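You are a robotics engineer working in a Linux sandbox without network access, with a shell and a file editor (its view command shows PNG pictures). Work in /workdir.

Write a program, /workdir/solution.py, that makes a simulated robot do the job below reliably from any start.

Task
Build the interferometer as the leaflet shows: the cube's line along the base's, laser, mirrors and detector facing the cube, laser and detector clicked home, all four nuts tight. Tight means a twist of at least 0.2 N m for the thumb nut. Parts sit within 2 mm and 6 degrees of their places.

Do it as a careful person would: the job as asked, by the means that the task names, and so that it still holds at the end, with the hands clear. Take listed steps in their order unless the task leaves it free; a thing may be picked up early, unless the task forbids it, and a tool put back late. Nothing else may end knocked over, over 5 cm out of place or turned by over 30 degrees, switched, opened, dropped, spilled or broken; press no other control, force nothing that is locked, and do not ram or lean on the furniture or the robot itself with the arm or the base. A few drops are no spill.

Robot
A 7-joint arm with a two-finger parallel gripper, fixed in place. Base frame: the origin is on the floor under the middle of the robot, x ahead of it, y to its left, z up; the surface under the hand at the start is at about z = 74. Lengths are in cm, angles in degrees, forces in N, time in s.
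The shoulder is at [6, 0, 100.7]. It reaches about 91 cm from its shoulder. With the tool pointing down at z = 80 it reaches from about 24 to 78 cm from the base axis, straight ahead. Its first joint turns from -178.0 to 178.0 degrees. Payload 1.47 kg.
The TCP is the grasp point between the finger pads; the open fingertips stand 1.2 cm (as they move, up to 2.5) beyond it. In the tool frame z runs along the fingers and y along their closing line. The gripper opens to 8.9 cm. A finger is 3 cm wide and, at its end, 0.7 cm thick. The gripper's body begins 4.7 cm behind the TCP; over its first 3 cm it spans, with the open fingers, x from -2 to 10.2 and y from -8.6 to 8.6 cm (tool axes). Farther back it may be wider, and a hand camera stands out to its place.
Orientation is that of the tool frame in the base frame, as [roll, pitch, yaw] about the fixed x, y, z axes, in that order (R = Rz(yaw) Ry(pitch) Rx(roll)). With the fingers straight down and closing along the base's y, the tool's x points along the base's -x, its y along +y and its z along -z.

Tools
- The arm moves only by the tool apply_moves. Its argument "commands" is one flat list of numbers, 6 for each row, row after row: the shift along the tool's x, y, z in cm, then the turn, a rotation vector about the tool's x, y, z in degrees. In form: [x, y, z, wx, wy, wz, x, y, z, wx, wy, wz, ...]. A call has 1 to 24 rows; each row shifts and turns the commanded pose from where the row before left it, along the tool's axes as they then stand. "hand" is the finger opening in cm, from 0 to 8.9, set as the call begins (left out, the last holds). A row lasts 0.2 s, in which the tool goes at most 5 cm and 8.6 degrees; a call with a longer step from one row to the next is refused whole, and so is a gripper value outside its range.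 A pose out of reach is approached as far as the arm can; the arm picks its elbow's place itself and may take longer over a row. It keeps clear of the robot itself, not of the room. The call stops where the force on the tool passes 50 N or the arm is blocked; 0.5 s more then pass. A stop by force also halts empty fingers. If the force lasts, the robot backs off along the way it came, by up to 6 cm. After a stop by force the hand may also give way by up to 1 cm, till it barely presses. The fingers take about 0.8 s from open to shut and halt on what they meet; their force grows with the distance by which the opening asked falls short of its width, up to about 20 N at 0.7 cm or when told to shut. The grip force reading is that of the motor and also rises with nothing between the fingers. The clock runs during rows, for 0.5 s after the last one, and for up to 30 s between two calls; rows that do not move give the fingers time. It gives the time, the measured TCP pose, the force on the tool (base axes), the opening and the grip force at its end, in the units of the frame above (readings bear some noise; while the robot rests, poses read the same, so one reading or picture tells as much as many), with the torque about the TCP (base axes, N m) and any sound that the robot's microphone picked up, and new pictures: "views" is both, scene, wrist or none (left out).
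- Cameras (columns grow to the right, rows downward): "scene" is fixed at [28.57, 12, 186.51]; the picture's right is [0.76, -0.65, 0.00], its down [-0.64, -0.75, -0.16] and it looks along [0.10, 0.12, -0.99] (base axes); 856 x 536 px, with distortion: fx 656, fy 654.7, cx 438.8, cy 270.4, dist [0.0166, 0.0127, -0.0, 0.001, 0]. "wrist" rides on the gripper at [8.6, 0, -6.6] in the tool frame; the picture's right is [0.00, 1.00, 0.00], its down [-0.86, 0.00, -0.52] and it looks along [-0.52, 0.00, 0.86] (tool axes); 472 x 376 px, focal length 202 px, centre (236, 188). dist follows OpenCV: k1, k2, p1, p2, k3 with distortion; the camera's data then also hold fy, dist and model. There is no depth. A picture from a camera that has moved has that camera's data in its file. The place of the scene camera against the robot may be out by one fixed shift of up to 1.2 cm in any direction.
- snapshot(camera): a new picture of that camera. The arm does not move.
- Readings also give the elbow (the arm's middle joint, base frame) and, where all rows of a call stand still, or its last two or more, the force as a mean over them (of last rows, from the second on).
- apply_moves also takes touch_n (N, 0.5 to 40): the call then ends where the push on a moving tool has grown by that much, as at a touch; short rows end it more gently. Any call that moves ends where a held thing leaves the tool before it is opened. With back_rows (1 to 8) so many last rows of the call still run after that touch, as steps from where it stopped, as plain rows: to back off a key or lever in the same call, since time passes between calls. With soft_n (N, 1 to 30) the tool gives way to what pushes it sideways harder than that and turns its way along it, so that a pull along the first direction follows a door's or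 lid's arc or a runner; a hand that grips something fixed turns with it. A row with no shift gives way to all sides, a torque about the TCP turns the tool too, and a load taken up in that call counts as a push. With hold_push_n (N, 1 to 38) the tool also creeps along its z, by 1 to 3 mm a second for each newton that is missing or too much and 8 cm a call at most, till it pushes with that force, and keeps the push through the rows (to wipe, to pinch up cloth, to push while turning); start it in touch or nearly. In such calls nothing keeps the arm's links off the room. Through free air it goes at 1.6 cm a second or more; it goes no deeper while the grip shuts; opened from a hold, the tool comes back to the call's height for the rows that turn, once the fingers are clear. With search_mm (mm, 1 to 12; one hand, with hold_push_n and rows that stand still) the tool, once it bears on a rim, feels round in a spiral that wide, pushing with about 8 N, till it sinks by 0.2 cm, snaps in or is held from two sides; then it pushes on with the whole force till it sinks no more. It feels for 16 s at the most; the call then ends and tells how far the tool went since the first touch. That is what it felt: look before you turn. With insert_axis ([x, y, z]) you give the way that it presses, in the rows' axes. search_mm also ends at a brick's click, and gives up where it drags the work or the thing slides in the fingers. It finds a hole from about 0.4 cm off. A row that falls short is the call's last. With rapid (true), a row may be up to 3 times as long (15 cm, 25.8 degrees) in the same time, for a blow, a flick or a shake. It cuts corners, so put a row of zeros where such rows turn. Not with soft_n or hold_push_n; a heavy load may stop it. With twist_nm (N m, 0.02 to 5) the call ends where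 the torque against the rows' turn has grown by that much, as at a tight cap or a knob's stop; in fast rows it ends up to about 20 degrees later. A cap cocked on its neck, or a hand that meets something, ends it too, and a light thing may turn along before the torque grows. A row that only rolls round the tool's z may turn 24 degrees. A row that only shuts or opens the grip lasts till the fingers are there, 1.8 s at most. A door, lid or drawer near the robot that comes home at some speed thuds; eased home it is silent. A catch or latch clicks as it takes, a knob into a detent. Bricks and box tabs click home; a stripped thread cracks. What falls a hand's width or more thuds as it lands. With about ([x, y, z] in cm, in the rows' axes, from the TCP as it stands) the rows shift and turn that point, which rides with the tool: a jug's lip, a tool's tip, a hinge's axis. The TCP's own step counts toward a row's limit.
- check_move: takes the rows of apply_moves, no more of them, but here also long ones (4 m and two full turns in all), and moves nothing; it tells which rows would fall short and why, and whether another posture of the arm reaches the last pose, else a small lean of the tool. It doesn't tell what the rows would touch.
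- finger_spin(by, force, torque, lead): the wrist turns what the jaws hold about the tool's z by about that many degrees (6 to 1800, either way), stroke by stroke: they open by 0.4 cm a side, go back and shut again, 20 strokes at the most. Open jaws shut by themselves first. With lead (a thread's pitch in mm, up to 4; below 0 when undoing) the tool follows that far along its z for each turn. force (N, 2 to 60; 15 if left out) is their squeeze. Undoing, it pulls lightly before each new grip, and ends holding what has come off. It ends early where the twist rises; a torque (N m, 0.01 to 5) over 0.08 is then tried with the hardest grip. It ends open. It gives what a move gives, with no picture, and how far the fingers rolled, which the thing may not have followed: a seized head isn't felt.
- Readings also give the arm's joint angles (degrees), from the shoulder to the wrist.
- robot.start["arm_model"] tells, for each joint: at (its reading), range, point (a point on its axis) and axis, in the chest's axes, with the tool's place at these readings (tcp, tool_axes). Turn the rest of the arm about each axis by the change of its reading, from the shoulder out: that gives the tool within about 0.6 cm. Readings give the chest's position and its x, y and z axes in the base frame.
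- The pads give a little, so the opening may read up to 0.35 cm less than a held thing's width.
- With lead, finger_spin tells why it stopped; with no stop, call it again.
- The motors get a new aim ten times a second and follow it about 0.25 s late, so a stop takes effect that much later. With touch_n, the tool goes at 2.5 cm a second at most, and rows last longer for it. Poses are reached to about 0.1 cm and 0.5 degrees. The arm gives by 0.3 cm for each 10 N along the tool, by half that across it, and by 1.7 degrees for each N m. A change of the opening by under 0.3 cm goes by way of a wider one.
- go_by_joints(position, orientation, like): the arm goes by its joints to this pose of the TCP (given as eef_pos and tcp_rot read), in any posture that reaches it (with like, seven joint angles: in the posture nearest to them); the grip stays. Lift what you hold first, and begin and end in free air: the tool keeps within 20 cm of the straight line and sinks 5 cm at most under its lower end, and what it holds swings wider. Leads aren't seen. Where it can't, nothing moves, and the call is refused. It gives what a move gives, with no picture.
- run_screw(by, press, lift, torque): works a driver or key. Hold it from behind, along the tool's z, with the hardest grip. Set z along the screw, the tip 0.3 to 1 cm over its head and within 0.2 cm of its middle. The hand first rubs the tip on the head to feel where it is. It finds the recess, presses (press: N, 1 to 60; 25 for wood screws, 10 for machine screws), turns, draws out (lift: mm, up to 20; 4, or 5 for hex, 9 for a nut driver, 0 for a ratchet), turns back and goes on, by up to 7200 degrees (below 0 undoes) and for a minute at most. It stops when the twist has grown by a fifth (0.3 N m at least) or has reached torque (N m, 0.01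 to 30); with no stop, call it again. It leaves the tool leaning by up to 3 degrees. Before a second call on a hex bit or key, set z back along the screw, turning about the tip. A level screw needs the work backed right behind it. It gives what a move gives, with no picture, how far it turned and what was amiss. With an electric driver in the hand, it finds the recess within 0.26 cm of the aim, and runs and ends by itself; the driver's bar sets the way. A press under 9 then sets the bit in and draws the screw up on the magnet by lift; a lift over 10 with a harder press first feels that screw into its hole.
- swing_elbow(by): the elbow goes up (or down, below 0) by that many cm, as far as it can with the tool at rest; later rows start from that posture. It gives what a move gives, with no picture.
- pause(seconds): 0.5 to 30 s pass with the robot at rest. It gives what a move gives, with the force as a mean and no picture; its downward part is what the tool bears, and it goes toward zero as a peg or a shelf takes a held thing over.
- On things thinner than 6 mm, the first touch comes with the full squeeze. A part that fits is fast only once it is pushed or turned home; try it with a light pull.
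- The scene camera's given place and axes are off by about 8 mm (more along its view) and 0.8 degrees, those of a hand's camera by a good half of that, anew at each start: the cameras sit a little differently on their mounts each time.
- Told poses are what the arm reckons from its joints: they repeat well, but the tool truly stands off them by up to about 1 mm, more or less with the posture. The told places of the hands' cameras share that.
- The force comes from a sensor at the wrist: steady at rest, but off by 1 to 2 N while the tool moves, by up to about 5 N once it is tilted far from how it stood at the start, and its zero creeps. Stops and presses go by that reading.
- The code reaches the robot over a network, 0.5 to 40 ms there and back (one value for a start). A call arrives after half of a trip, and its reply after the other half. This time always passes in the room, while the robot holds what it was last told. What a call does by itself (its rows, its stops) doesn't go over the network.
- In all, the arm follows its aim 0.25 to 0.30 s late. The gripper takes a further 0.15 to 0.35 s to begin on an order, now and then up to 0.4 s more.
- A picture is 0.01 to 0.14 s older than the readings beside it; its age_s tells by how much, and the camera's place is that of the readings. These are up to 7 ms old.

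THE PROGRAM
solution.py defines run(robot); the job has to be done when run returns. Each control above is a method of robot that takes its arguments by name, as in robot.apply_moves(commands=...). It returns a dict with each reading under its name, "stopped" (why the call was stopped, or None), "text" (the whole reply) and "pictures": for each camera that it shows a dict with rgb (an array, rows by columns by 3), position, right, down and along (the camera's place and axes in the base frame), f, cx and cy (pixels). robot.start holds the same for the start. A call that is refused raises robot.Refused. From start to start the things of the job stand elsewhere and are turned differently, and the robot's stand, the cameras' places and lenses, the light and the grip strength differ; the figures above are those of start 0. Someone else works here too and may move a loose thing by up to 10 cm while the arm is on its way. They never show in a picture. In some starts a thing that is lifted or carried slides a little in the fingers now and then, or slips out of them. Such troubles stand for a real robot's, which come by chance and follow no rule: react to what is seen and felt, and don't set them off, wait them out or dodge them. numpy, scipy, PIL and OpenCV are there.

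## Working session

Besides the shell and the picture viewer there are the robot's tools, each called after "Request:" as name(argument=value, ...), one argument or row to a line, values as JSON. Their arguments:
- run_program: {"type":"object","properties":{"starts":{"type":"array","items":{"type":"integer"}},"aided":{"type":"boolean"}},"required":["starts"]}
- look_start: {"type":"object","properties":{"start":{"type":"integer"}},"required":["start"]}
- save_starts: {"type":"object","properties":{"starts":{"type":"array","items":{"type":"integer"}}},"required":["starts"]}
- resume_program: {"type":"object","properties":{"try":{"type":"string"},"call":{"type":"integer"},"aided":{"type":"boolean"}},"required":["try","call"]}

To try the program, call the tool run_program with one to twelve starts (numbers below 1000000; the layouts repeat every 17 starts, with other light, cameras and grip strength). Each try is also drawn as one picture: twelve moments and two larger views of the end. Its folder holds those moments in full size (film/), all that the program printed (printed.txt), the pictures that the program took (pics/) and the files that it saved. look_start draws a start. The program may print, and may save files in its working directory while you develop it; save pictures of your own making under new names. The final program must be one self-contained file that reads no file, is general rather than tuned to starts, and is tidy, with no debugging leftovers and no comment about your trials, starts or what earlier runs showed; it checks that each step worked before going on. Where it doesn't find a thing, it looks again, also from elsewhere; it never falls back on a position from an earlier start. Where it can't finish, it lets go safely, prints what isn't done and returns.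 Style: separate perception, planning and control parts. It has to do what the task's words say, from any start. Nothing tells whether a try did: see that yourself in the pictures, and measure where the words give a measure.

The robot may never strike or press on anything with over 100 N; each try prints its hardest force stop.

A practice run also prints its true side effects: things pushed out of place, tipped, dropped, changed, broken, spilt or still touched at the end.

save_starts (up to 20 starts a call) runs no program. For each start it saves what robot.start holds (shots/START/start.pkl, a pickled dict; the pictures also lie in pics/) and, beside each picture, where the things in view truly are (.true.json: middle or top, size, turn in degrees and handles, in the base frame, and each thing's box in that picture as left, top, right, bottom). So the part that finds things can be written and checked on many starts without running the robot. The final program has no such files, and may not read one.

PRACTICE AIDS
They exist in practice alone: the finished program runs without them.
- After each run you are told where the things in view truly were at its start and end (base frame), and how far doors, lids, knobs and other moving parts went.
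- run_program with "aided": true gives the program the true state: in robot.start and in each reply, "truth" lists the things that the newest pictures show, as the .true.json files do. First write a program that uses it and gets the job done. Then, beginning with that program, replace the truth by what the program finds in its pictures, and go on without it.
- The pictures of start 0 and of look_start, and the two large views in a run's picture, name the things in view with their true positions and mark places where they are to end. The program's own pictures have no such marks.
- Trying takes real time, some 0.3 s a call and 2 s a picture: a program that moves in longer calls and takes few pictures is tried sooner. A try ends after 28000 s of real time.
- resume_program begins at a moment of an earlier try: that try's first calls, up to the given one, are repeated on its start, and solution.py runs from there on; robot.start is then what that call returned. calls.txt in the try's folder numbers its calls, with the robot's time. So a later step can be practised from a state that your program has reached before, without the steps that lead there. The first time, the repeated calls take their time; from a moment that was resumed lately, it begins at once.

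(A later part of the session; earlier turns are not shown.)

```bash
cd /workdir && cat src/00_head.py src/12_kit.py src/60_run.py dev/main.py
```

```text
"""Builds the table-top interferometer as its leaflet shows.

Lengths are in cm, angles in degrees, forces in N. The file has five parts: geometry, the shapes of
the kit, perception (wrist camera), planning (kinematics, clearances, grasps) and control (arm
motions and the assembly steps).
"""
import itertools
import math
import re
from dataclasses import dataclass, field, replace
from functools import cache, cached_property

import cv2
import numpy as np
from scipy.optimize import least_squares
from scipy.spatial.transform import Rotation


# ======================================================================================
# Geometry
# ======================================================================================

EX, EY, EZ = np.eye(3)


class Trouble(Exception):
    """A step did not work out; the caller may look again and retry."""


class Refusal(Trouble):
    """The robot did not carry out a call."""


class Lost(Exception):
    """The job cannot be finished."""


def unit(v):
    v = np.asarray(v, float)
    return v / np.maximum(np.linalg.norm(v, axis=-1, keepdims=True), 1e-12)


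def turn(axis, degrees):
    """Rotation matrix, or a stack of them for an array of angles."""
    return Rotation.from_rotvec(np.multiply.outer(np.radians(degrees), unit(axis))).as_matrix()


def angle_between(a, b):
    return math.degrees(math.acos(np.clip(unit(a) @ unit(b), -1, 1)))


def bearing(v):
    return math.degrees(math.atan2(v[1], v[0]))


def wrap(degrees, period=360):
    return (degrees + period / 2) % period - period / 2


def swing(a, b):
    """The least rotation that takes direction a to direction b."""
    axis = np.cross(a, b)
    if np.linalg.norm(axis) < 1e-9:
        axis = np.cross(a, EX if abs(unit(a)[0]) < 0.9 else EY)
    return turn(axis, angle_between(a, b))


class Pose:
    """A rigid transform."""

    def __init__(self, p=(0, 0, 0), R=np.eye(3)):
        self.p, self.R = np.array(p, float), np.array(R, float)

    def __matmul__(self, other):
        return Pose(self.p + self.R @ other.p, self.R @ other.R)

    def __call__(self, points):
        return np.asarray(points, float) @ self.R.T + self.p

    def inv(self):
        return Pose(-self.R.T @ self.p, self.R.T)

    def local(self, points):
        return (np.asarray(points, float) - self.p) @ self.R

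    def shifted(self, shift):
        return Pose(self.p + shift, self.R)

    def raised(self, height):
        return self.shifted(EZ * height)

    def nudged(self, twist):
        """Shifted by twist[:3] and turned about its own origin by twist[3:] (radians), outer axes."""
        return Pose(self.p + twist[:3], Rotation.from_rotvec(twist[3:]).as_matrix() @ self.R)

    def gap(self, other):
        """Distance and angle to another pose."""
        cosine = (np.trace(self.R.T @ other.R) - 1) / 2
        return float(np.linalg.norm(self.p - other.p)), math.degrees(math.acos(np.clip(cosine, -1, 1)))

    @property
    def yaw(self):
        return bearing(self.R[:, 0])

    @property
    def tilt(self):
        return angle_between(self.R[:, 2], EZ)


def level(p, yaw=0.0):
    return Pose(p, turn(EZ, yaw))


def hand_down(heading, lean=0.0):
    """Tool axes with the fingers down, the camera on the side 'heading', leaning towards it."""
    return turn(EZ, heading) @ turn(EY, lean) @ np.diag([1.0, -1.0, -1.0])


@dataclass(eq=False)
class Kind:
    """One sort of thing: its shape, the sides that it can have uppermost, and its symmetries."""
    shape: Shape
    ups: tuple = (EZ,)
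    period: float = 360         # it looks the same after this turn about its own z; 0 if round
    reversible: bool = False    # it looks the same upside down
    tells: tuple = ()           # the materials that give it away
    faint: float = 7.0          # the least change of colour that counts as one of its edges
    doubt: float = 0.22         # the least quality of a true match, for the large things
    footing: int = None         # how many of its solids it rests on, if not all
    handles: tuple = (0,)       # the solids that it may be held by
    bite: float = 1.4           # how far down the fingers best reach round it

    @property
    def name(self):
        return self.shape.name

    @property
    def half(self):
        return self.shape.half

    @property
    def radius(self):
        return float(np.linalg.norm(self.half[:2])) if self.period else float(self.half[0])

    def rest_height(self, R):
        """Height of the origin over the surface that the thing lies on with axes R."""
        depths = []
        for solid in self.shape.solids[:self.footing]:
            up = (R @ solid.pose.R)[2]
            across = math.hypot(up[0], up[1]) * solid.half[0] if solid.round else np.abs(up[:2]) @ solid.half[:2]
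            depths.append(across + abs(up[2]) * solid.half[2] - R[2] @ solid.pose.p)
        return max(depths)


def slide(name, colour, window, pane="any"):
    shape = Shape(name).box((0.8, 2.4, 2.8), colour).spot(EZ, (0, 0, 1.4), 0.13, "any")
    shape.spot(-EZ, (0, 0, -1.4), 0.13, "any", edges=False)
    for side in (EX, -EX):
        shape.spot(side, 0.4 * side + 0.25 * EZ, window, "pane")
        if pane != "any":
            shape.spot(side, 0.4 * side + 0.25 * EZ, window - 0.17, pane, edges=False)
    return Kind(shape, (EZ, -EZ, EX, EY), 180, tells=(colour,))


def cube():
    shape = Shape("cube", 0.12).box((2, 2, 2.2), "glass").patch(EZ, flat(-1, 1, -1, 1, 1.1), "white", edges=False)
    shape.patch(EZ, flat(-1.25, 1.25, -0.16, 0.16, 1.1) @ turn(EZ, -45), "any", edges=False)
    shape.patch(EZ, flat(-1.2, 1.2, -0.08, 0.08, 1.1) @ turn(EZ, -45), "stroke")
    return Kind(shape, (EZ, -EZ, EX, EY), 180, tells=("white",))


def mirror():
    shape = Shape("mirror").box((1.4, 2.6, 2.8), "black").patch(EZ, flat(0.35, 0.7, -1.3, 1.3, 1.4), "white")
    shape.spot(EX, (0.7, 0, 0.25), 1.05, "silver")
    for y, z in ((0.8, 0.75), (-0.8, -0.55)):
        shape.cylinder(0.28, 0.4, "brass", (-0.9, y, z), EX, edges=False)
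        shape.spot(-EX, (-0.7, y, z), 0.35, "any", edges=False)
    return Kind(shape, (EZ, -EZ, EX, -EX, EY, -EY), tells=("black",))


def detector():
    shape = Shape("detector").box((0.8, 2.6, 2.8), "green").patch(EZ, flat(0.08, 0.4, -1.3, 1.3, 1.4), "white")
    shape.box((0.2, 1.0, 1.0), "black", (0.5, 0, 0.25), edges=False).spot(EX, (0.6, 0, 0.25), 0.35, "any", edges=False)
    shape.spot(EX, (0.4, 0, 0.25), 0.6, "any", edges=False)
    for side in (EX, -EX):
        pins = [0.4 * side + (0, y, z) for y, z in ((-1.1, -1.4), (1.1, -1.4), (1.1, -0.8), (-1.1, -0.8))]
        shape.patch(side, pins, "pins", edges=False)
    return Kind(shape, (EZ, -EZ, EX, -EX, EY, -EY), tells=("green",))


def laser():
    shape = Shape("laser").box((2.8, 2, 2.6), "brass").patch(EZ, flat(-1.2, 1.2, -0.82, 0.82, 1.3), "yellow", edges=False)
    shape.patch(EZ, [(-0.8, -0.55, 1.3), (0.95, 0, 1.3), (-0.8, 0.55, 1.3)], "ink")
    shape.spot(EX, (1.4, 0, 0.35), 0.48, "ink").spot(EX, (1.4, 0, 0.35), 0.27, "red", edges=False)
    return Kind(shape, (EZ, -EZ, EX, -EX, EY, -EY), tells=("brass",))


def cartridge():
    shape = Shape("cartridge").cylinder(1.1, 2.6, "grey").spot(EZ, (0, 0, 1.3), 0.85, "orange")
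    return Kind(shape, (EZ, -EZ, EX), 0, tells=("grey", "orange"))


def sleeve():
    shape = Shape("sleeve").cylinder(0.8, 3.6, "grey")
    for side in (EZ, -EZ):
        shape.spot(side, side * 1.8, 0.36, "any")
    return Kind(shape, (EZ, EX), 0, True, ("grey",))


def nut():
    """A knurled disc, the frame in its middle, on a narrower boss."""
    shape = Shape("nut").cylinder(1.25, 0.9, "brass").spot(EZ, (0, 0, 0.45), 0.275, "any")
    shape.cylinder(0.65, 0.45, "brass", (0, 0, -0.675)).spot(-EZ, (0, 0, -0.9), 0.275, "any")
    return Kind(shape, (EZ, -EZ, EX), 0, tells=("brass",))


def wall():
    shape = Shape("wall", 0.6, 0.6)
    for side in (-1, 1):
        shape.box((19.2, 0.4, 3.6), "soot", (0, side * 7.7, 0), edges=False)
        shape.box((0.4, 15.0, 3.6), "soot", (side * 9.4, 0, 0), edges=False)
    for (x, y), sense in (((9.6, 7.9), 1), ((9.2, 7.5), -1)):
        shape.outline(flat(-x, x, -y, y, 1.8), sense).outline(flat(-x, x, -y, y, -1.8), sense, foot=True)
    return Kind(shape, period=180, reversible=True, doubt=0.05, handles=(0, 1, 2, 3), bite=2.2)


def lid():
    top = LID_THICKNESS / 2
    shape = Shape("lid", 0.3, 0.4).box((24, 17, LID_THICKNESS), "any", edges=False)
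    shape.solids[0].material = "pane"
    corners = np.array(flat(-12, 12, -8.5, 8.5, top))
    for a, b in zip(corners, np.roll(corners, -1, axis=0)):
        shape.line(a, b, EZ, EZ)
    shape.patch(EZ, flat(-8.05, -2.97, -6.33, -4.67, top), "yellow")
    shape.cylinder(KNOB_RADIUS, KNOB_HEIGHT, "black", (0, 0, top + KNOB_HEIGHT / 2))
    shape.solids.append(block((-8.2, -6.5, 0), (-2.8, -4.5, top + 0.01), "yellow"))
    return Kind(shape, tells=("black",), handles=(1,), faint=4.0, bite=1.7)


def board():
    shape = Shape("board", 0.8, 0.8).box((24.8, 12, 0.8), "board")
    shape.solids += [block((x - 1.4, y - 1.8, 0.4), (x + 1.4, y + 1.8, 0.8), "board")
                     for x in np.arange(-2, 3) * 4.96 for y in (-3, 3)]
    return Kind(shape, period=180)


def tray():
    shape = Shape("tray", 0.8, 0.8).box((23.7, 12.7, 0.4), "pink", edges=False)
    corners = flat(-11.85, 11.85, -6.35, 6.35, 0.65)
    shape.outline(corners, 1)
    for a, b in zip(corners, np.roll(corners, -1, axis=0)):
        shape.solids.append(block(a, (b - 0.4 * np.sign(a + b)) * (1, 1, 0), "pink"))
    return Kind(shape, period=180)


def leaflet():
    """A wedge-shaped stand; the frame lies in the middle of its face's lower edge."""
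    shape = Shape("leaflet", 1.0, 1.0)
    up = turn(EX, LEAFLET_SLOPE)
    strip = np.array([(x, y, 0) for x in midpoints(42, 1.0) for y in np.arange(0.4, 4, 0.8)])
    shape.add_surface(strip @ up.T, up[:, 2], 42 * 4, "paper")
    shape.add_surface(-strip, EZ, -42 * 4, "paper")     # paper in front of the edge speaks against a pose
    shape.line((-21, 0, 0), (21, 0, 0), up[:, 2], up[:, 2])
    for x in (-21, 21):
        shape.line((x, 0, 0), up @ (x, 12, 0), up[:, 2], up[:, 2])
    shape.solids = [block((-21, 0, 0), (21, 16, 0.2), "paper"), Solid(Pose(up @ (0, 15, -8), up), np.array([21, 15, 8]), "paper")]
    return Kind(shape, footing=1)


def base():
    shape = Shape("base", 0.5, 0.25).box((24, 17, 1.4), "steel", (0, 0, -1.1), edges=False)
    shape.box((18.2, 14.8, 0.4), "steel", (0, 0, -0.2), edges=False).outline(flat(-12, 12, -8.5, 8.5, -0.48), 1)
    for kind, seat in SOCKETS:
        floor = level(seat.p * (1, 1, 0), seat.yaw)
        shape.solids.append(Solid(floor.raised(RIM / 2), np.r_[kind.half[:2] + 0.35, RIM / 2], "steel", not kind.period))
        for grow, sense, z in ((0.35, 1, RIM - 0.06), (0.35, 1, 0), (0.04, -1, RIM - 0.06)) if kind.period else ():
            x, y = kind.half[:2] + grow
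            shape.outline(floor(flat(-x, x, -y, y, z)), sense, foot=not z)
    for stud in STUDS:
        shape.cylinder(0.27, STUD_TOP - PLATE_TOP, "any", stud + (STUD_TOP + PLATE_TOP) / 2 * EZ)
    for dot in DOTS:
        shape.spot(EZ, dot, DOT_RADIUS, "any")
    return Kind(shape, faint=5.0)


# The base's frame lies in the middle of its deck, with x from the laser to the cube.
DECK_HEIGHT, PLATE_TOP, STUD_TOP, RIM = 1.8, -0.4, 4.8, 0.5
LID_THICKNESS, KNOB_RADIUS, KNOB_HEIGHT, LEAFLET_SLOPE = 0.5, 1.2, 2.2, 58.6
NUT_PITCH = 0.8                         # mm
TIGHT, NUT_TORQUE = 0.2, 0.27           # N m: what counts as tight, and what the nuts are turned to
STUDS = np.array(flat(-10.85, 10.85, -7.34, 7.34, 0))
DOTS = np.array([(-7.042, -2.18, 0), (-3.912, -2.18, 0), (-1.369, -2.18, 0),
                 (5.03, 3.016, 0), (5.03, -3.211, 0), (5.03, -5.838, 0)])
DOT_RADIUS = 0.42
DOT_COLOURS = [(180, 153, 82), (115, 82, 158), (65, 102, 172), (198, 171, 52), (178, 56, 51), (60, 140, 72)]

CUBE, MIRROR, DETECTOR, LASER, CARTRIDGE = cube(), mirror(), detector(), laser(), cartridge()
LENS, APERTURE = slide("lens", "blue", 0.93), slide("aperture", "purple", 0.3)
FILTER, WAVE_PLATE = slide("filter", "red", 0.97, "ruby"), slide("wave plate", "yellow", 0.8)
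SLEEVE, NUT = sleeve(), nut()
WALL, LID, BOARD, TRAY, LEAFLET = wall(), lid(), board(), tray(), leaflet()

# The leaflet's steps in their order; a part's x is the way that it faces.
SOCKETS = [(kind, level((x, y, kind.half[2]), yaw)) for kind, x, y, yaw in (
    (CUBE, 2.6, 0, 0), (MIRROR, 7.4, 0, 180), (MIRROR, 2.6, 5.8, -90), (DETECTOR, 2.6, -6, 90), (LASER, -7.2, 0, 0),
    (LENS, -1.4, 0, 0), (APERTURE, -4, 0, 0), (CARTRIDGE, -5.5, 4.7, 0), (FILTER, 2.6, -3.3, 90),
    (WAVE_PLATE, 2.6, 3.1, 90))]
STEPS = (SOCKETS + [(SLEEVE, level(stud + (PLATE_TOP + 1.8) * EZ)) for stud in STUDS]
         + [(WALL, level((0, 0, PLATE_TOP + 1.8))), (LID, level((0, 0, PLATE_TOP + 3.6 + LID_THICKNESS / 2)))]
         + [(NUT, level(stud + (PLATE_TOP + 4.5 + LID_THICKNESS) * EZ)) for stud in STUDS[[0, 2, 1, 3]]])
# How high over its seat a part first meets the base, and how high over it the part is carried in.
ENTRY_HEIGHTS = {kind: RIM for kind, _ in SOCKETS} | {SLEEVE: 5.2, WALL: 0.4, LID: 1.6, NUT: 1.1}
HOVER_HEIGHTS = {kind: 3.6 for kind, _ in SOCKETS} | {SLEEVE: 6.4, WALL: 6.0, LID: 3.4, NUT: 2.1}
BASE = base()
SMALL_KINDS = list(dict.fromkeys(kind for kind, _ in STEPS if kind not in (WALL, LID)))


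def finger_reach(width):
    """How far the fingertips stand beyond the TCP; they swing on links as they close."""
    return math.sqrt(5.5 ** 2 - (width / 2 - 0.9) ** 2) - 3.0


def hand_solids(width, shut=None):
    """The gripper in the tool's frame; given 'shut', all that it sweeps as it closes to that width."""
    inner = (width if shut is None else shut) / 2
    tip, y = max(finger_reach(width), finger_reach(2 * inner)), width / 2
    fingers = [((1.5, inner, tip - 3.9), (-1.5, y + 0.7, tip)), ((0.9, y, tip - 4.2), (-0.9, y + 1.3, tip - 1.25)),
               ((1.6, y, tip - 5.5), (-1.6, y + 1.9, tip - 3.9)), ((1.6, y - 0.5, -8), (-1.6, y + 4.2, tip - 5.2))]
    return ([block(np.multiply(a, (1, side, 1)), np.multiply(b, (1, side, 1))) for a, b in fingers for side in (1, -1)]
            + [block((-2, -5, -8), (2, 5, -4.6)), block((-4.5, -5.5, -29), (4.5, 5.5, -8))])


def fingertip_shadows(width):
    """Thin plates just beyond the outer part of each fingertip."""
    tip, y = finger_reach(width), width / 2
    return [block((-1.2, side * (y + 0.3), tip), (1.2, side * (y + 0.6), tip + 0.1)) for side in (1, -1)]


CAMERA_POD = block((2, -3, -14), (10.8, 3, -4.5))
CAMERA_SEAT = np.array([8.6, 0, -6.6])
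WIDE_OPEN = 8.8
NOMINAL_TABLE = 74.0
BLANKET = 4.2       # no small loose part stands much higher than this over the bench


def run(robot):
    arm, builder = Arm(robot), None
    try:
        builder = Builder(arm, find_base(arm))
        builder.build()
        print("The interferometer is built.")
    except (Lost, Trouble) as reason:
        left = STEPS[builder.done if builder else 0:]
        print(f"Stopped: {reason}. Not built in: {', '.join(kind.name for kind, _ in left)}.")
    finally:
        if builder:
            builder.stand_clear()

# ---- development harness
import pickle, time, traceback, sys, base64, os
np.set_printoptions(precision=2, suppress=True, linewidth=200)
KINDS={k.name:k for k in (*SMALL_KINDS,WALL,LID,BOARD,TRAY,LEAFLET,BASE)}
SEEN=[]; LOG=[]; CALLS=[0]; STATES={}; B=[None]; T0=time.time()
TRACE=open('trace.txt','w')
def debug(*a):
    print('   #',*a,file=TRACE)
    if str(a[0]).startswith(('==== end','!')): _print(f'[{CALLS[0]}]',*a)
_print=print
def print(*a,**k):
    if 'file' not in k:
        _print('   # PRINT',*a,file=TRACE); SEEN.append(a[0])
        if SEEN.count(a[0])>2 or len(SEEN)>14 and not a[0].startswith(('LOST','Stop')): return
        a=(f'[{CALLS[0]} s{B[0] and B[0].done}]',str(a[0]).replace('Trying again: ','')[:70])+a[1:]
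    _print(*a,**k)
def pack(b):
    w=b.world; h=b.arm.held; t=lambda x:(x.kind.name,x.pose.p,x.pose.R,x.built_in,x.weight)
    return dict(things=[t(x) for x in w.things],leads=[t(x) for x in w.leads],outline=w.outline,table=w.table,corr=(b.arm.optics.correction.p,b.arm.optics.correction.R),bal=b.arm.optics.balance,
      done=b.done,surveys=b.scout.surveys,held=h and (w.things.index(h.thing) if h.thing in w.things else None,h.grasp.tool.p,h.grasp.tool.R,h.grasp.width))
def unpack_world(d):
    t=lambda x:Thing(KINDS[x[0]],Pose(x[1],x[2]),x[3],x[4]); th=[t(x) for x in d['things']]
    w=World(th[0].pose); w.things=th; w.base=th[0]; w.leads=[t(x) for x in d['leads']]; w.outline=d['outline']; w.table=d['table']
    w.base.pose=level(w.base.pose.p,w.base.pose.yaw)
    for x in th:
        if x.built_in:
            g=min((w.base.pose@s for k,s in STEPS if k is x.kind),key=lambda g:apart(g.p,x.pose.p)); x.pose=min(twins(x.kind,g),key=lambda t:t.gap(x.pose)[1])
    return w
def run(robot):
    if RESUME:
        d=pickle.loads(base64.b64decode(RESUME)); robot.start.setdefault('arm_model',d['arm_model']); robot.start.setdefault('chest position',d['chest']); CALLS[0]=d['call']
    arm=Arm(robot); extra=dict(arm_model=robot.start['arm_model'],chest=robot.start['chest position'])
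    call0,look0,inst0=Arm.call,Arm.look,Builder.install
    def call(s,c,**k):
        r=call0(s,c,**k); CALLS[0]+=1; f=sys._getframe(1); names=[]
        while f and len(names)<3 and f.f_code.co_name!='inst': names.append(f.f_code.co_name); f=f.f_back
        q=s.reply; e=s.aim.inv()@s.tool; kk={a:x for a,x in k.items() if a not in('commands','position','orientation','like')}
        extra_text=' | '.join(l for l in q['text'].split('\n') if not l.startswith(('t:','eef_pos','tcp_rot','ft_force','wrist_t','width','finger_f','joint','elbow','chest','mean force','pic','wrist')) and l.strip())
        print(CALLS[0],round(q['t']),'<'.join(names),kk or '',len(k.get('commands',()))//6,q['eef_pos'],'e',(s.tool.p-s.aim.p).round(2).tolist(),Rotation.from_matrix(e.R).as_rotvec(degrees=True).round(1).tolist(),'F',q.get('mean force',q['ft_force']),q['wrist_torque'],'w',q['width'],'J4',round(q['joint angles'][3]),extra_text[:400],file=TRACE); return r
    def look(s):
        v=look0(s); f=sys._getframe(1); pic={k:x for k,x in s.reply['pictures']['wrist'].items() if k!='rgb'}
        LOG.append(dict(call=CALLS[0],tag=f.f_code.co_name+'<'+f.f_back.f_code.co_name+'<'+f.f_back.f_back.f_code.co_name,pic=pic,png=cv2.imencode('.png',v.rgb)[1],tool=(v.tool.p,v.tool.R),width=v.width,state=B[0] and pack(B[0]))); return v
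    def inst(s,step):
        STATES[step]=dict(pack(s),call=CALLS[0],**extra); debug('==== step',step,STEPS[step][0].name,'t',round(s.arm.reply['t']),'real',round(time.time()-T0))
        if step>=STOP: raise Lost('stop')
        return inst0(s,step)
    Arm.call,Arm.look,Builder.install=call,look,inst
    if RESUME:
        b=B[0]=Builder(arm,unpack_world(d)); arm.optics.correction=Pose(*d['corr']); arm.optics.balance=d['bal']; b.done=d['done']; b.scout.surveys=d['surveys']
    else: b=B[0]=Builder(arm,find_base(arm))
    try: EXPERIMENT(b) if EXPERIMENT else b.build()
    except Lost as e: print('LOST',e)
    except Exception: print(traceback.format_exc()[-300:]); print(traceback.format_exc(),file=TRACE)
    try: b.stand_clear()
    except Exception: print(traceback.format_exc()[-300:])
    debug('==== end done',b.done,'t',round(b.arm.reply['t']),'real',round(time.time()-T0))
    pickle.dump(dict(log=LOG,states=STATES),open('log.pkl','wb')); TRACE.close()
```

```bash
cd /workdir && cat src/50_build.py
```

```text
class Handler:
    """Picks things up, carries them, and sets them down or in."""

    def __init__(self, pilot, world):
        self.pilot, self.arm, self.planner, self.world = pilot, pilot.arm, pilot.planner, world

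    def pick(self, transfer):
        """Takes hold of the thing, after a last look that it still lies there."""
        arm, world, thing, grasp = self.arm, self.world, transfer.thing, transfer.grasp
        tool = thing.pose @ grasp.tool
        self.pilot.travel(tool.shifted(-tool.R[:, 2] * self.planner.approach(thing)), grasp.opening)
        if not still_there(thing, arm.look(), world):
            raise Trouble(f"the {thing.kind.name} is no longer where it was")
        if arm.glide(tool, 0.5, touch_n=5):
            world.bumps += [solid.placed(arm.tool) for solid in fingertip_shadows(grasp.opening)]
            self.pilot.back_off()
            raise Trouble(f"the fingers met something on their way to the {thing.kind.name}")
        arm.set_hand(0)
        debug("closed", arm.width, grasp.width, arm.reply["finger_force"], arm.reply["ft_force"])
        if abs(arm.width + 0.05 - grasp.width) > min(0.35, grasp.width / 2):
            arm.set_hand(max(grasp.opening, arm.width + 0.5))
            self.pilot.back_off()
            raise Trouble(f"the fingers did not close on the {thing.kind.name} as they should")
        world.bumps, arm.held = [], transfer
        transfer.seen = find_in_hand(thing, grasp.tool.inv(), arm.look(), world)[0]

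    def lift(self):
        """Lifts the held thing straight off where it lay, gently in case it is caught."""
        held = self.arm.held
        height = HOVER_HEIGHTS[held.thing.kind] if self.world.on_base(held.origin.p) else Planner.LIFT
        self.arm.move(self.arm.aim.raised(height), 0.5, touch_n=7)

    def check_hold(self):
        if not self.arm.holding:
            raise Trouble(f"the {self.arm.held.thing.kind.name} has slipped out")

    def check_grip(self):
        """Makes sure of how the thing sits in the fingers, and returns the picture of it."""
        held, view = self.arm.held, self.arm.look()
        kind = held.thing.kind
        self.check_hold()
        seen, edges = follow_in_hand(held.thing, held.seen, view, self.world)
        distance, angle = seen.gap(held.seen)
        askew = kind in SMALL_KINDS and (distance > 0.65 or angle > 13 or seen_shift(kind, held.seen, seen) > 0.35)
        debug("shift", f"{seen_shift(kind, held.seen, seen):.2f} d{distance:.2f} a{angle:.1f} e{edges:.2f}")
        if kind not in SMALL_KINDS:
            held.grasp, held.seen = replace(held.grasp, tool=seen.inv()), seen
        elif askew:
            held.slip(seen @ held.seen.inv())
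        elif (sunk := sunk_in_hand(held.thing, held.seen, view, self.world)) > 0.17:
            debug("sunk", sunk)
            held.slip(Pose(-sunk * view.tool.R[2]))
        if askew or edges < 0.2:
            raise Trouble(f"the {kind.name} has slid in the fingers")
        held.thing.pose = view.tool @ held.grasp.tool.inv()
        return view

    def let_go(self):
        """Opens a little and draws the fingers back."""
        arm, held = self.arm, self.arm.held
        held.thing.pose, arm.held = arm.tool @ held.grasp.tool.inv(), None
        arm.set_hand(held.grasp.width + 0.7)
        arm.aim = arm.tool
        self.pilot.back_off()

    def put_down(self):
        """Carries the held thing to its goal on the bench and sets it down there, by touch."""
        arm, held = self.arm, self.arm.held
        self.pilot.travel(held.goal.raised(3) @ held.grasp.tool)
        if not arm.glide(held.goal.raised(1.1) @ held.grasp.tool, 0.4, touch_n=3):
            arm.glide(held.goal.raised(-1) @ held.grasp.tool, 0.1, touch_n=3)
        early = (arm.tool @ held.grasp.tool.inv()).p[2] - held.goal.p[2]
        debug("put down", (arm.tool @ held.grasp.tool.inv()).p - held.goal.p, arm.reply["ft_force"], bool(arm.reply["stopped"]))
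        self.check_hold()
        if early > 0.7 and len(self.world.taken) < 3:
            self.world.taken.append(held.goal.p)
            raise Trouble(f"something is in the way where the {held.thing.kind.name} was to be set down")
        self.let_go()
        held.thing.pose = held.goal

    def aim(self, seat, height):
        """Holds the thing that high over its seat, by what the camera shows; returns the tool's pose when it is home."""
        arm, held, world = self.arm, self.arm.held, self.world

        def home():
            return nearest_twin(held.thing.kind, world.base.pose @ seat, held.goal) @ held.grasp.tool

        arm.move(home().raised(height), 0.8, touch_n=8)
        if not track_base(world, [self.check_grip()]):
            raise Trouble("the base is not where it was")
        arm.move(home().raised(height), 0.8, touch_n=8)
        return home()

    def lower_home(self, home):
        """Goes down by touch, feeling for the way in where the thing catches; returns how high it stays."""
        arm = self.arm
        for tries in range(3):
            if tries:
                arm.press(8, 3)
                debug("searched", arm.tool.p - home.p)
            if not tries or arm.tool.p[2] - home.p[2] > 0.1:
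                arm.glide(arm.aim.raised(home.p[2] - arm.aim.p[2] - 0.5), 0.1, touch_n=4)
            debug("lowered", arm.tool.p - home.p, arm.reply["ft_force"])
            self.check_hold()
            if arm.tool.p[2] - home.p[2] < 0.2:
                break
        return arm.tool.p[2] - home.p[2]

    def click_home(self, clicks):
        """Pushes till the catch is heard to take; failing that, tries it with a light pull."""
        arm = self.arm
        for force in (10, 16, 24):
            if arm.clicks == clicks:
                arm.press(force)
        if arm.clicks == clicks and not arm.glide(arm.tool.raised(0.4), 0.1, touch_n=2.5):
            raise Trouble(f"the {arm.held.thing.kind.name} did not click home")

    def tighten(self, home):
        """Sets the held nut on its thread and runs it down till it is tight."""
        arm = self.arm
        arm.glide(home.raised(-0.25), 0.1, touch_n=3)
        debug("nut lowered", arm.tool.p - home.p)
        for _ in range(2):
            if arm.tool.p[2] - home.p[2] > ENTRY_HEIGHTS[NUT] - 0.2:
                arm.press(5, 3)
                debug("nut searched", arm.tool.p - home.p)
        self.check_hold()
        if arm.tool.p[2] - home.p[2] > ENTRY_HEIGHTS[NUT] - 0.15:
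            raise Trouble("the nut did not go onto its stud")
        wrist, twists = arm.joints[6], []
        for _ in range(8):
            twists.append(arm.screw_down(NUT_TORQUE, NUT_PITCH))
            debug("spun", arm.tool.p - home.p, twists[-1], arm.reply["joint angles"])
            if twists[-1] >= 1.2 * TIGHT or sum(twist >= TIGHT for twist in twists) == 3:
                return
            if arm.reply["stopped"] or arm.tool.p[2] < home.p[2] or apart(arm.tool.p, home.p) > 0.12:
                arm.set_hand(arm.held.grasp.width + 1.2)
                arm.roll_back(home.raised(max(arm.tool.p[2] - home.p[2], 0)), wrist)
        raise Trouble("the nut did not come tight")

    def insert(self, seat):
        """Brings the held thing home in its seat."""
        held, clicks = self.arm.held, self.arm.clicks
        kind, home = held.thing.kind, held.goal @ held.grasp.tool
        if not held.in_place:
            self.lift()
            self.pilot.travel(home.raised(HOVER_HEIGHTS[kind]))
            self.aim(seat, HOVER_HEIGHTS[kind])
            home = self.aim(seat, ENTRY_HEIGHTS[kind] + 0.5)
        if kind is NUT:
            self.tighten(home)
        elif self.lower_home(home) > (0.2 if ENTRY_HEIGHTS[kind] == RIM else 0.9):     # the others cannot topple
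            raise Trouble(f"the {kind.name} did not go into its place")
        if kind in (LASER, DETECTOR):
            self.click_home(clicks)

    def note_fall(self):
        """Notes that the thing has left the fingers about here, and raises the hand off whatever lies below."""
        arm, world, thing = self.arm, self.world, self.arm.held.thing
        p, arm.held = thing.pose.p, None
        thing.pose = level(np.r_[p[:2], world.support(p, thing) + thing.kind.rest_height(np.eye(3))], thing.pose.yaw)
        thing.weight = np.inf
        arm.glide(arm.tool.raised(max(world.table + (13 if thing.kind in SMALL_KINDS else 18) - arm.tool.p[2], 1)), 1.0)

    def set_aside(self):
        """After a mishap: puts what is still held on the bench, or notes where it fell."""
        arm, held = self.arm, self.arm.held
        arm.set_hand(0)
        arm.aim, thing = arm.tool, held.thing
        thing.pose = arm.tool @ held.grasp.tool.inv()
        if not arm.holding:
            return self.note_fall()
        low = self.world.table + 7 - min(solid.corners[:, 2].min() for solid in thing.solids)
        stopped = low > 0 and arm.glide(arm.tool.raised(low), 0.3, touch_n=7)
        if stopped and "reach" not in stopped:
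            if arm.holding:
                arm.glide(arm.tool.raised(-3), 0.1, touch_n=3)
                self.let_go()
            raise Trouble(f"the {thing.kind.name} could not be lifted")
        held.goal, held.final = self.planner.parking(held), False
        return self.put_down()


class Builder:
    """Carries out the leaflet's steps."""

    def __init__(self, arm, world):
        self.arm, self.world, self.planner = arm, world, Planner(arm.kinematics, world)
        pilot = Pilot(arm, self.planner)
        self.scout, self.handler = Scout(pilot, world), Handler(pilot, world)
        self.unchecked = None       # a thing that was put in its seat but not yet looked at there
        self.done = 0

    def recover(self):
        """Frees the hand after a mishap, and looks whether the base has stayed in its place."""
        if self.arm.held:
            self.handler.set_aside()
            self.scout.check_base(self.scout.pilot.look_round(self.world.base.pose.p, 1, 14))
        if self.world.taken:
            self.scout.survey()

    def carry_out(self, transfer, seat):
        """One pick and place; where it fails with the thing in hand or untouched, the planner is told."""
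        arm, handler = self.arm, self.handler
        debug("plan", transfer.thing.kind.name, transfer.final, f"lean {180 - (transfer.thing.pose @ transfer.grasp.tool).tilt:.0f}",
              f"t{transfer.origin.tilt:.0f} w{transfer.grasp.width:.1f}/{transfer.grasp.opening:.1f} m{transfer.grasp.merit:.2f}", transfer.grasp.tool.p)
        try:
            handler.pick(transfer)
            if transfer.final:
                handler.insert(seat)
                self.unchecked = transfer.thing
                handler.let_go()
            else:
                handler.lift()
                handler.put_down()
        except Trouble:
            if arm.holding or not arm.held:
                self.planner.mishaps.append((transfer.goal if arm.held else transfer.origin) @ transfer.grasp.tool)
            raise

    def install(self, step):
        """Carries out one of the leaflet's steps, and makes sure of it."""
        kind, seat = STEPS[step]
        self.planner.mishaps = []
        for _ in range(16):
            try:
                self.recover()
                if not self.unchecked:
                    self.carry_out(self.planner.next_transfer(self.scout.locate(kind, seat), seat), seat)
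                if self.unchecked:
                    seated, self.unchecked = self.scout.is_seated(self.unchecked, seat), None
                    if seated:
                        return
                    print(f"The {kind.name} does not sit right; taking it up again.")
            except Trouble as trouble:
                print(f"Trying again: {trouble}.")
        raise Lost(f"the {kind.name} could not be built in")

    def build(self):
        while self.scout.surveys < 2 and not {WALL, LID, LEAFLET} <= {thing.kind for thing in self.world.things}:
            self.scout.survey()
        while self.done < len(STEPS):
            self.install(self.done)
            self.done += 1

    def stand_clear(self):
        """Sets down what is still held and raises the hand well over the bench."""
        arm = self.arm
        for _ in range(4):
            try:
                if arm.held:
                    self.handler.set_aside()
                arm.glide(self.planner.above(arm.tool, 26, arm.joints, None)[0] or arm.tool.raised(5))
                return
            except Trouble as trouble:
                print(f"While standing clear: {trouble}.")
```

```bash
cd /workdir && cat src/40_arm.py src/45_pilot.py
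```

```text
# ======================================================================================
# Control
# ======================================================================================

class Arm:
    """The robot's controls in terms of poses, and its wrist camera."""

    def __init__(self, robot):
        self.robot, self.reply = robot, robot.start
        self.kinematics, self.optics = Kinematics(robot.start), Optics()
        self.aim = self.tool        # the pose that the arm was last told to take
        self.clicks = 0             # how many catches were heard to take
        self.held = None            # the transfer under way

    @property
    def tool(self):
        return Pose(self.reply["eef_pos"], Rotation.from_euler("xyz", self.reply["tcp_rot"], degrees=True).as_matrix())

    @property
    def joints(self):
        return np.array(self.reply["joint angles"], float)

    @property
    def width(self):
        return self.reply["width"]

    @property
    def holding(self):
        """Whether the fingers still have the thing between them."""
        return self.held is not None and self.width > 0.4 * self.held.grasp.width

    def call(self, control, **arguments):
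        """Runs one control and tells why it stopped early, if it did."""
        try:
            self.reply = getattr(self.robot, control)(**arguments)
        except self.robot.Refused as refusal:
            raise Refusal(f"{control} was refused: {refusal}") from None
        self.clicks += any(sound in str(self.reply.get("heard")) for sound in ("snap", "click"))
        return self.reply["stopped"] or ("the pose is out of reach" if "out of reach" in self.reply["text"] else None)

    def glide(self, target, step=2.0, **options):
        """Goes straight to the pose, in rows of at most that step; tells why it stopped early, if it did."""
        while True:
            distance, angle = self.aim.gap(target)
            count = max(1, math.ceil(distance / step - 1e-6), math.ceil(angle / (3 * min(step, 2.5)) - 1e-6))
            spin = Rotation.from_matrix(self.aim.R.T @ target.R).as_rotvec(degrees=True) / count
            shift = (target.p - self.aim.p) @ self.aim.R / count
            rows = [np.r_[Rotation.from_rotvec(-k * spin, degrees=True).apply(shift), spin] for k in range(min(count, 24))]
            begin = self.aim
            self.aim = begin @ Pose(len(rows) * shift, Rotation.from_rotvec(len(rows) * spin, degrees=True).as_matrix())
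            stopped = self.call("apply_moves", commands=np.ravel(rows).tolist(), **options)
            if stopped:
                way = unit(self.aim.p - begin.p)
                self.aim = Pose(begin.p + way * (way @ (self.tool.p - begin.p)), self.aim.R if angle < 1 else self.tool.R)
            if stopped or count <= 24:
                return stopped

    def move(self, target, step=2.0, **options):
        """A straight move that has to arrive."""
        stopped = self.glide(target, step, **options)
        if not stopped and self.tool.gap(target)[0] > 0.25:
            self.aim = self.tool
            stopped = self.glide(target, step, **options)
        if stopped or self.tool.gap(target)[0] > 0.6:
            raise Trouble(f"a move ended early: {stopped or 'it fell short'}")

    def press(self, force, search=0):
        """Pushes straight down; with a search width (mm), feels round for the hole first."""
        options = dict(search_mm=search) if search else {}
        self.call("apply_moves", commands=[0] * 18, hold_push_n=force, insert_axis=(-self.tool.R[2]).tolist(), **options)
        self.aim = self.tool
        self.glide(self.tool.raised(-0.3), 0.1, touch_n=0.5)      # a stop by touch takes the push off again

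    def screw_down(self, torque, lead):
        """Turns what lies between the jaws clockwise for a while; returns the twist that ended it, or 0."""
        stopped = self.call("finger_spin", by=1800, torque=torque, lead=lead) or ""
        self.aim = self.tool
        felt = re.search(r"at about ([0-9.]+) N m", stopped)
        return torque if "rose to the torque" in stopped else float(felt[1]) if felt else 0.0

    def roll_back(self, pose, wrist):
        """Goes to a pose on the tool's own axis, rolling the way that brings the last joint back to that angle."""
        self.move(self.aim @ level((0, 0, 0), (wrist - self.joints[6]) / 2), 2.5)
        self.move(pose, 2.5)

    def swing_to(self, pose, q):
        orientation = Rotation.from_matrix(pose.R).as_euler("xyz", degrees=True)
        stopped = self.call("go_by_joints", position=pose.p.tolist(), orientation=orientation.tolist(), like=q.tolist())
        self.aim = self.tool if stopped else pose
        if stopped:
            raise Trouble(f"a swing ended early: {stopped}")

    def swing_along(self, path, end):
        """Follows joint angles to the pose at their end, in swings short enough to keep near a straight line."""
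        poses = [self.kinematics.forward(q)[0] for q in path[:-1]] + [end]
        points, last = np.array([pose.p for pose in poses]), len(path) - 1
        here, there = 0, last
        while here < last:
            arc = points[here:there + 1]
            bulge = np.linalg.norm(np.cross(arc - arc[0], unit(arc[-1] - arc[0])), axis=1).max()
            sag = min(arc[0, 2], arc[-1, 2]) - arc[:, 2].min()
            if bulge < 10 and sag < 3.5 and np.abs(path[there] - path[here])[:6].max() < 50:
                try:
                    self.swing_to(poses[there], path[there])
                    here = there
                except Refusal:
                    if there - here == 1:
                        self.move(poses[there])
                        here = there
            there = last if here == there else (here + there + 1) // 2

    def set_hand(self, opening):
        self.call("apply_moves", commands=[0] * 6, hand=float(np.clip(opening, 0, WIDE_OPEN)))

    def look(self):
        self.call("apply_moves", commands=[0] * 6, views="wrist")
        return View(self.reply["pictures"]["wrist"], self.tool, self.width, self.optics)


class Pilot:
    """Takes the hand about over the bench, and to places to look from."""

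    def __init__(self, arm, planner):
        self.arm, self.planner = arm, planner

    def travel(self, goal, opening=None):
        """Takes the tool, with what it holds, over everything to the pose; empty fingers are set to the opening."""
        arm, held = self.arm, self.arm.held
        load = [CAMERA_POD] + (Thing(held.thing.kind, held.grasp.tool.inv()).solids if held else [])
        width = opening or arm.width
        leaving = Boxes(hand_solids(max(width, arm.width), min(width, arm.width)) + load)
        risen, path, sunk = self.planner.route(arm.tool, arm.joints, goal, leaving, Boxes(hand_solids(width) + load),
                                               held and held.thing)
        if arm.tool.gap(risen)[0] > 0.2:
            arm.move(risen)
        if abs(width - arm.width) > 0.15:
            arm.set_hand(width)
        arm.swing_along(path, sunk)
        if sunk.gap(goal)[0] > 0.05:
            arm.move(goal, 1.5, touch_n=10)

    def back_off(self):
        """Draws the fingers back along their length, slowly at first."""
        start = self.arm.aim
        way = -start.R[:, 2] * Planner.APPROACH
        self.arm.move(start.shifted(way / 2), 0.5)
        self.arm.glide(start.shifted(way))

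    def look_from(self, tools):
        """Pictures from those of the tool's poses that the arm gets to."""
        views = []
        for tool in tools:
            try:
                self.travel(tool, WIDE_OPEN)
                views.append(self.arm.look())
            except Trouble as trouble:
                self.planner.mishaps.append(tool)
                print(f"Skipping a view: {trouble}.")
        if not views:
            raise Trouble("no picture could be taken")
        return views

    def look_down(self, eyes):
        """Pictures from high over everything, with the camera as near these points as the arm reaches."""
        kinematics = self.arm.kinematics
        found = [kinematics.camera_at(eye, hand_down(kinematics.azimuth(eye), -25)) for eye in eyes]
        return self.look_from([tool for tool, _ in found if tool])

    def look_round(self, point, count=3, distance=5.5, first=0):
        """Close pictures of a point from different sides."""
        tools = self.planner.viewpoints(point, count, distance, first)
        if self.arm.tool.gap(tools[-1])[1] < self.arm.tool.gap(tools[0])[1]:
            tools.reverse()
        return self.look_from(tools)


CALIBRATION_VIEWS = [(0, 2, 20, -25), (0, 13, 15, 18), (80, 7, 17, 0), (155, 7, 17, 0),
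                     (90, 0, 19, -30), (-80, 13, 15, 18), (-155, 7, 17, 0), (-90, 0, 19, -30)]


def find_base(arm):
    """Finds the base and, from its dots, the camera's true seat and the bench's height."""
    kinematics = arm.kinematics

    def look(eye, heading, lean):
        tool, q = kinematics.camera_at(eye, hand_down(heading, lean))
        try:
            if tool:
                arm.swing_to(tool, q)
                return arm.look()
        except Trouble as trouble:
            print(f"Skipping a view: {trouble}.")
        return None

    view = View(arm.reply["pictures"]["wrist"], arm.tool, arm.width, arm.optics)
    for azimuth in (20, -20, 60, -60, 0, 40, -40, None):
        likeness, pose = spot_base(view, NOMINAL_TABLE) if view else (0, None)
        if likeness > 0.45:
            views = [look(pose.p + turn(EZ, heading) @ (back, 0, height), heading, lean)
                     for side, back, height, lean in CALIBRATION_VIEWS for heading in [kinematics.azimuth(pose.p) + side]]
            views = [view for view in views if view]
            try:
                world = World(calibrate(views, pose, arm.optics))
                arm.optics.balance = white_balance(views, world.base.pose)
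                track_base(world, views)
                return world
            except Trouble as trouble:
                print(f"Looking further for the base: {trouble}.")
        if azimuth is not None:
            view = look(kinematics.shoulder * (1, 1, 0) + turn(EZ, azimuth) @ (55, 0, NOMINAL_TABLE + 38), azimuth, -25)
    raise Lost("the base was not found")


class Scout:
    """Finds things, and looks whether they sit right."""

    SURVEYS = [[(45, 10), (42, -12), (24, -12), (25, 10), (6, -12), (0, 10), (-12, -12), (-25, 10), (-30, -12),
                (-48, -12), (-45, 10)],
               [(52, -14), (50, 6), (36, 22), (33, -3), (33, -18), (15, -18), (14, 6), (-3, -18), (-14, 6),
                (-21, -18), (-39, -18), (-35, 0), (-36, 22), (-52, 4), (-54, -14)]]

    def __init__(self, pilot, world):
        self.pilot, self.world = pilot, world
        self.surveys = 0

    def survey(self):
        """Looks over the whole bench, from other places than the last time, and maps it anew."""
        world, height = self.world, 25 - 3 * (self.surveys % 3)
        views = self.pilot.look_down([world.base.pose((x, y, height)) for x, y in self.SURVEYS[self.surveys % 2]])
        if not self.surveys:
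            world.outline = bench_outline(views, world)
        self.surveys += 1
        map_bench(world, views)

    def check_base(self, views):
        """Makes sure of where the base stands, with further pictures from above if these do not show it."""
        world = self.world
        if not track_base(world, views):
            views = self.pilot.look_down(world.base.pose([(-9, -9, 27), (0, 2, 27), (9, -9, 27)]))
            if not (track_base(world, views) or find_moved_base(world, views)):
                raise Trouble("the base was not recognised")

    def inspect(self, lead):
        """Looks closely at the place of a lead; returns the thing of that kind which is there, if any."""
        world, kind = self.world, lead.kind
        point = np.r_[lead.pose.p[:2], world.support(lead.pose.p, lead) + 1.3]
        try:
            views = self.pilot.look_round(point, 3, 5.5 if kind in SMALL_KINDS else 14 if kind is WALL else 10)
        except Trouble:
            world.forget(lead)
            raise
        if kind in SMALL_KINDS:
            identify(world, views, point, 6.5, exact=True)
            near = [thing for thing in world.loose(kind) if apart(thing.pose.p, point) < 3]
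            return max(near, key=lambda thing: thing.weight, default=None)
        match = examine_large(lead, views, world)
        debug("large", kind.name, lead.pose.local(match.pose.p), f"q{match.quality:.2f} e{match.edges:.2f} t{match.pose.tilt:.1f}")
        if match.quality < kind.doubt or match.edges < 0.2:
            world.forget(lead)
            return None
        far, lead.pose = apart(match.pose.p, point) > 4, match.pose
        return self.inspect(lead) if far else lead

    def search_round(self, point):
        """A wider look round a place where a thing was lost."""
        point = np.r_[point[:2], self.world.table + 1.3]
        identify(self.world, self.pilot.look_round(point, 3, 14), point, 14)

    def locate(self, kind, seat):
        """A thing of that kind, just seen from close by."""
        world = self.world
        for _ in range(3):
            for _ in range(8):
                leads = world.ranked(kind, (world.base.pose @ seat).p)
                if not leads:
                    break
                believed = leads[0] in world.things
                thing = self.inspect(leads[0])
                if thing:
                    return thing
                if believed and kind in SMALL_KINDS:
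                    self.search_round(leads[0].pose.p)
            print(f"The {kind.name} is not where it was thought to be; looking over the bench again.")
            self.survey()
        raise Lost(f"the {kind.name} was not found")

    def is_seated(self, thing, seat):
        """Looks whether a thing sits in its seat, from more sides before it says no."""
        world, views = self.world, []
        for first in (0, 120):
            views += self.pilot.look_round((world.base.pose @ seat).p, 2, 5.5 if thing.kind in SMALL_KINDS else 12, first)
            self.check_base(views)
            goal = nearest_twin(thing.kind, world.base.pose @ seat, thing.pose)
            if in_seat(thing, goal, views, world):
                thing.pose, thing.built_in = goal, True
                return True
        return False
```

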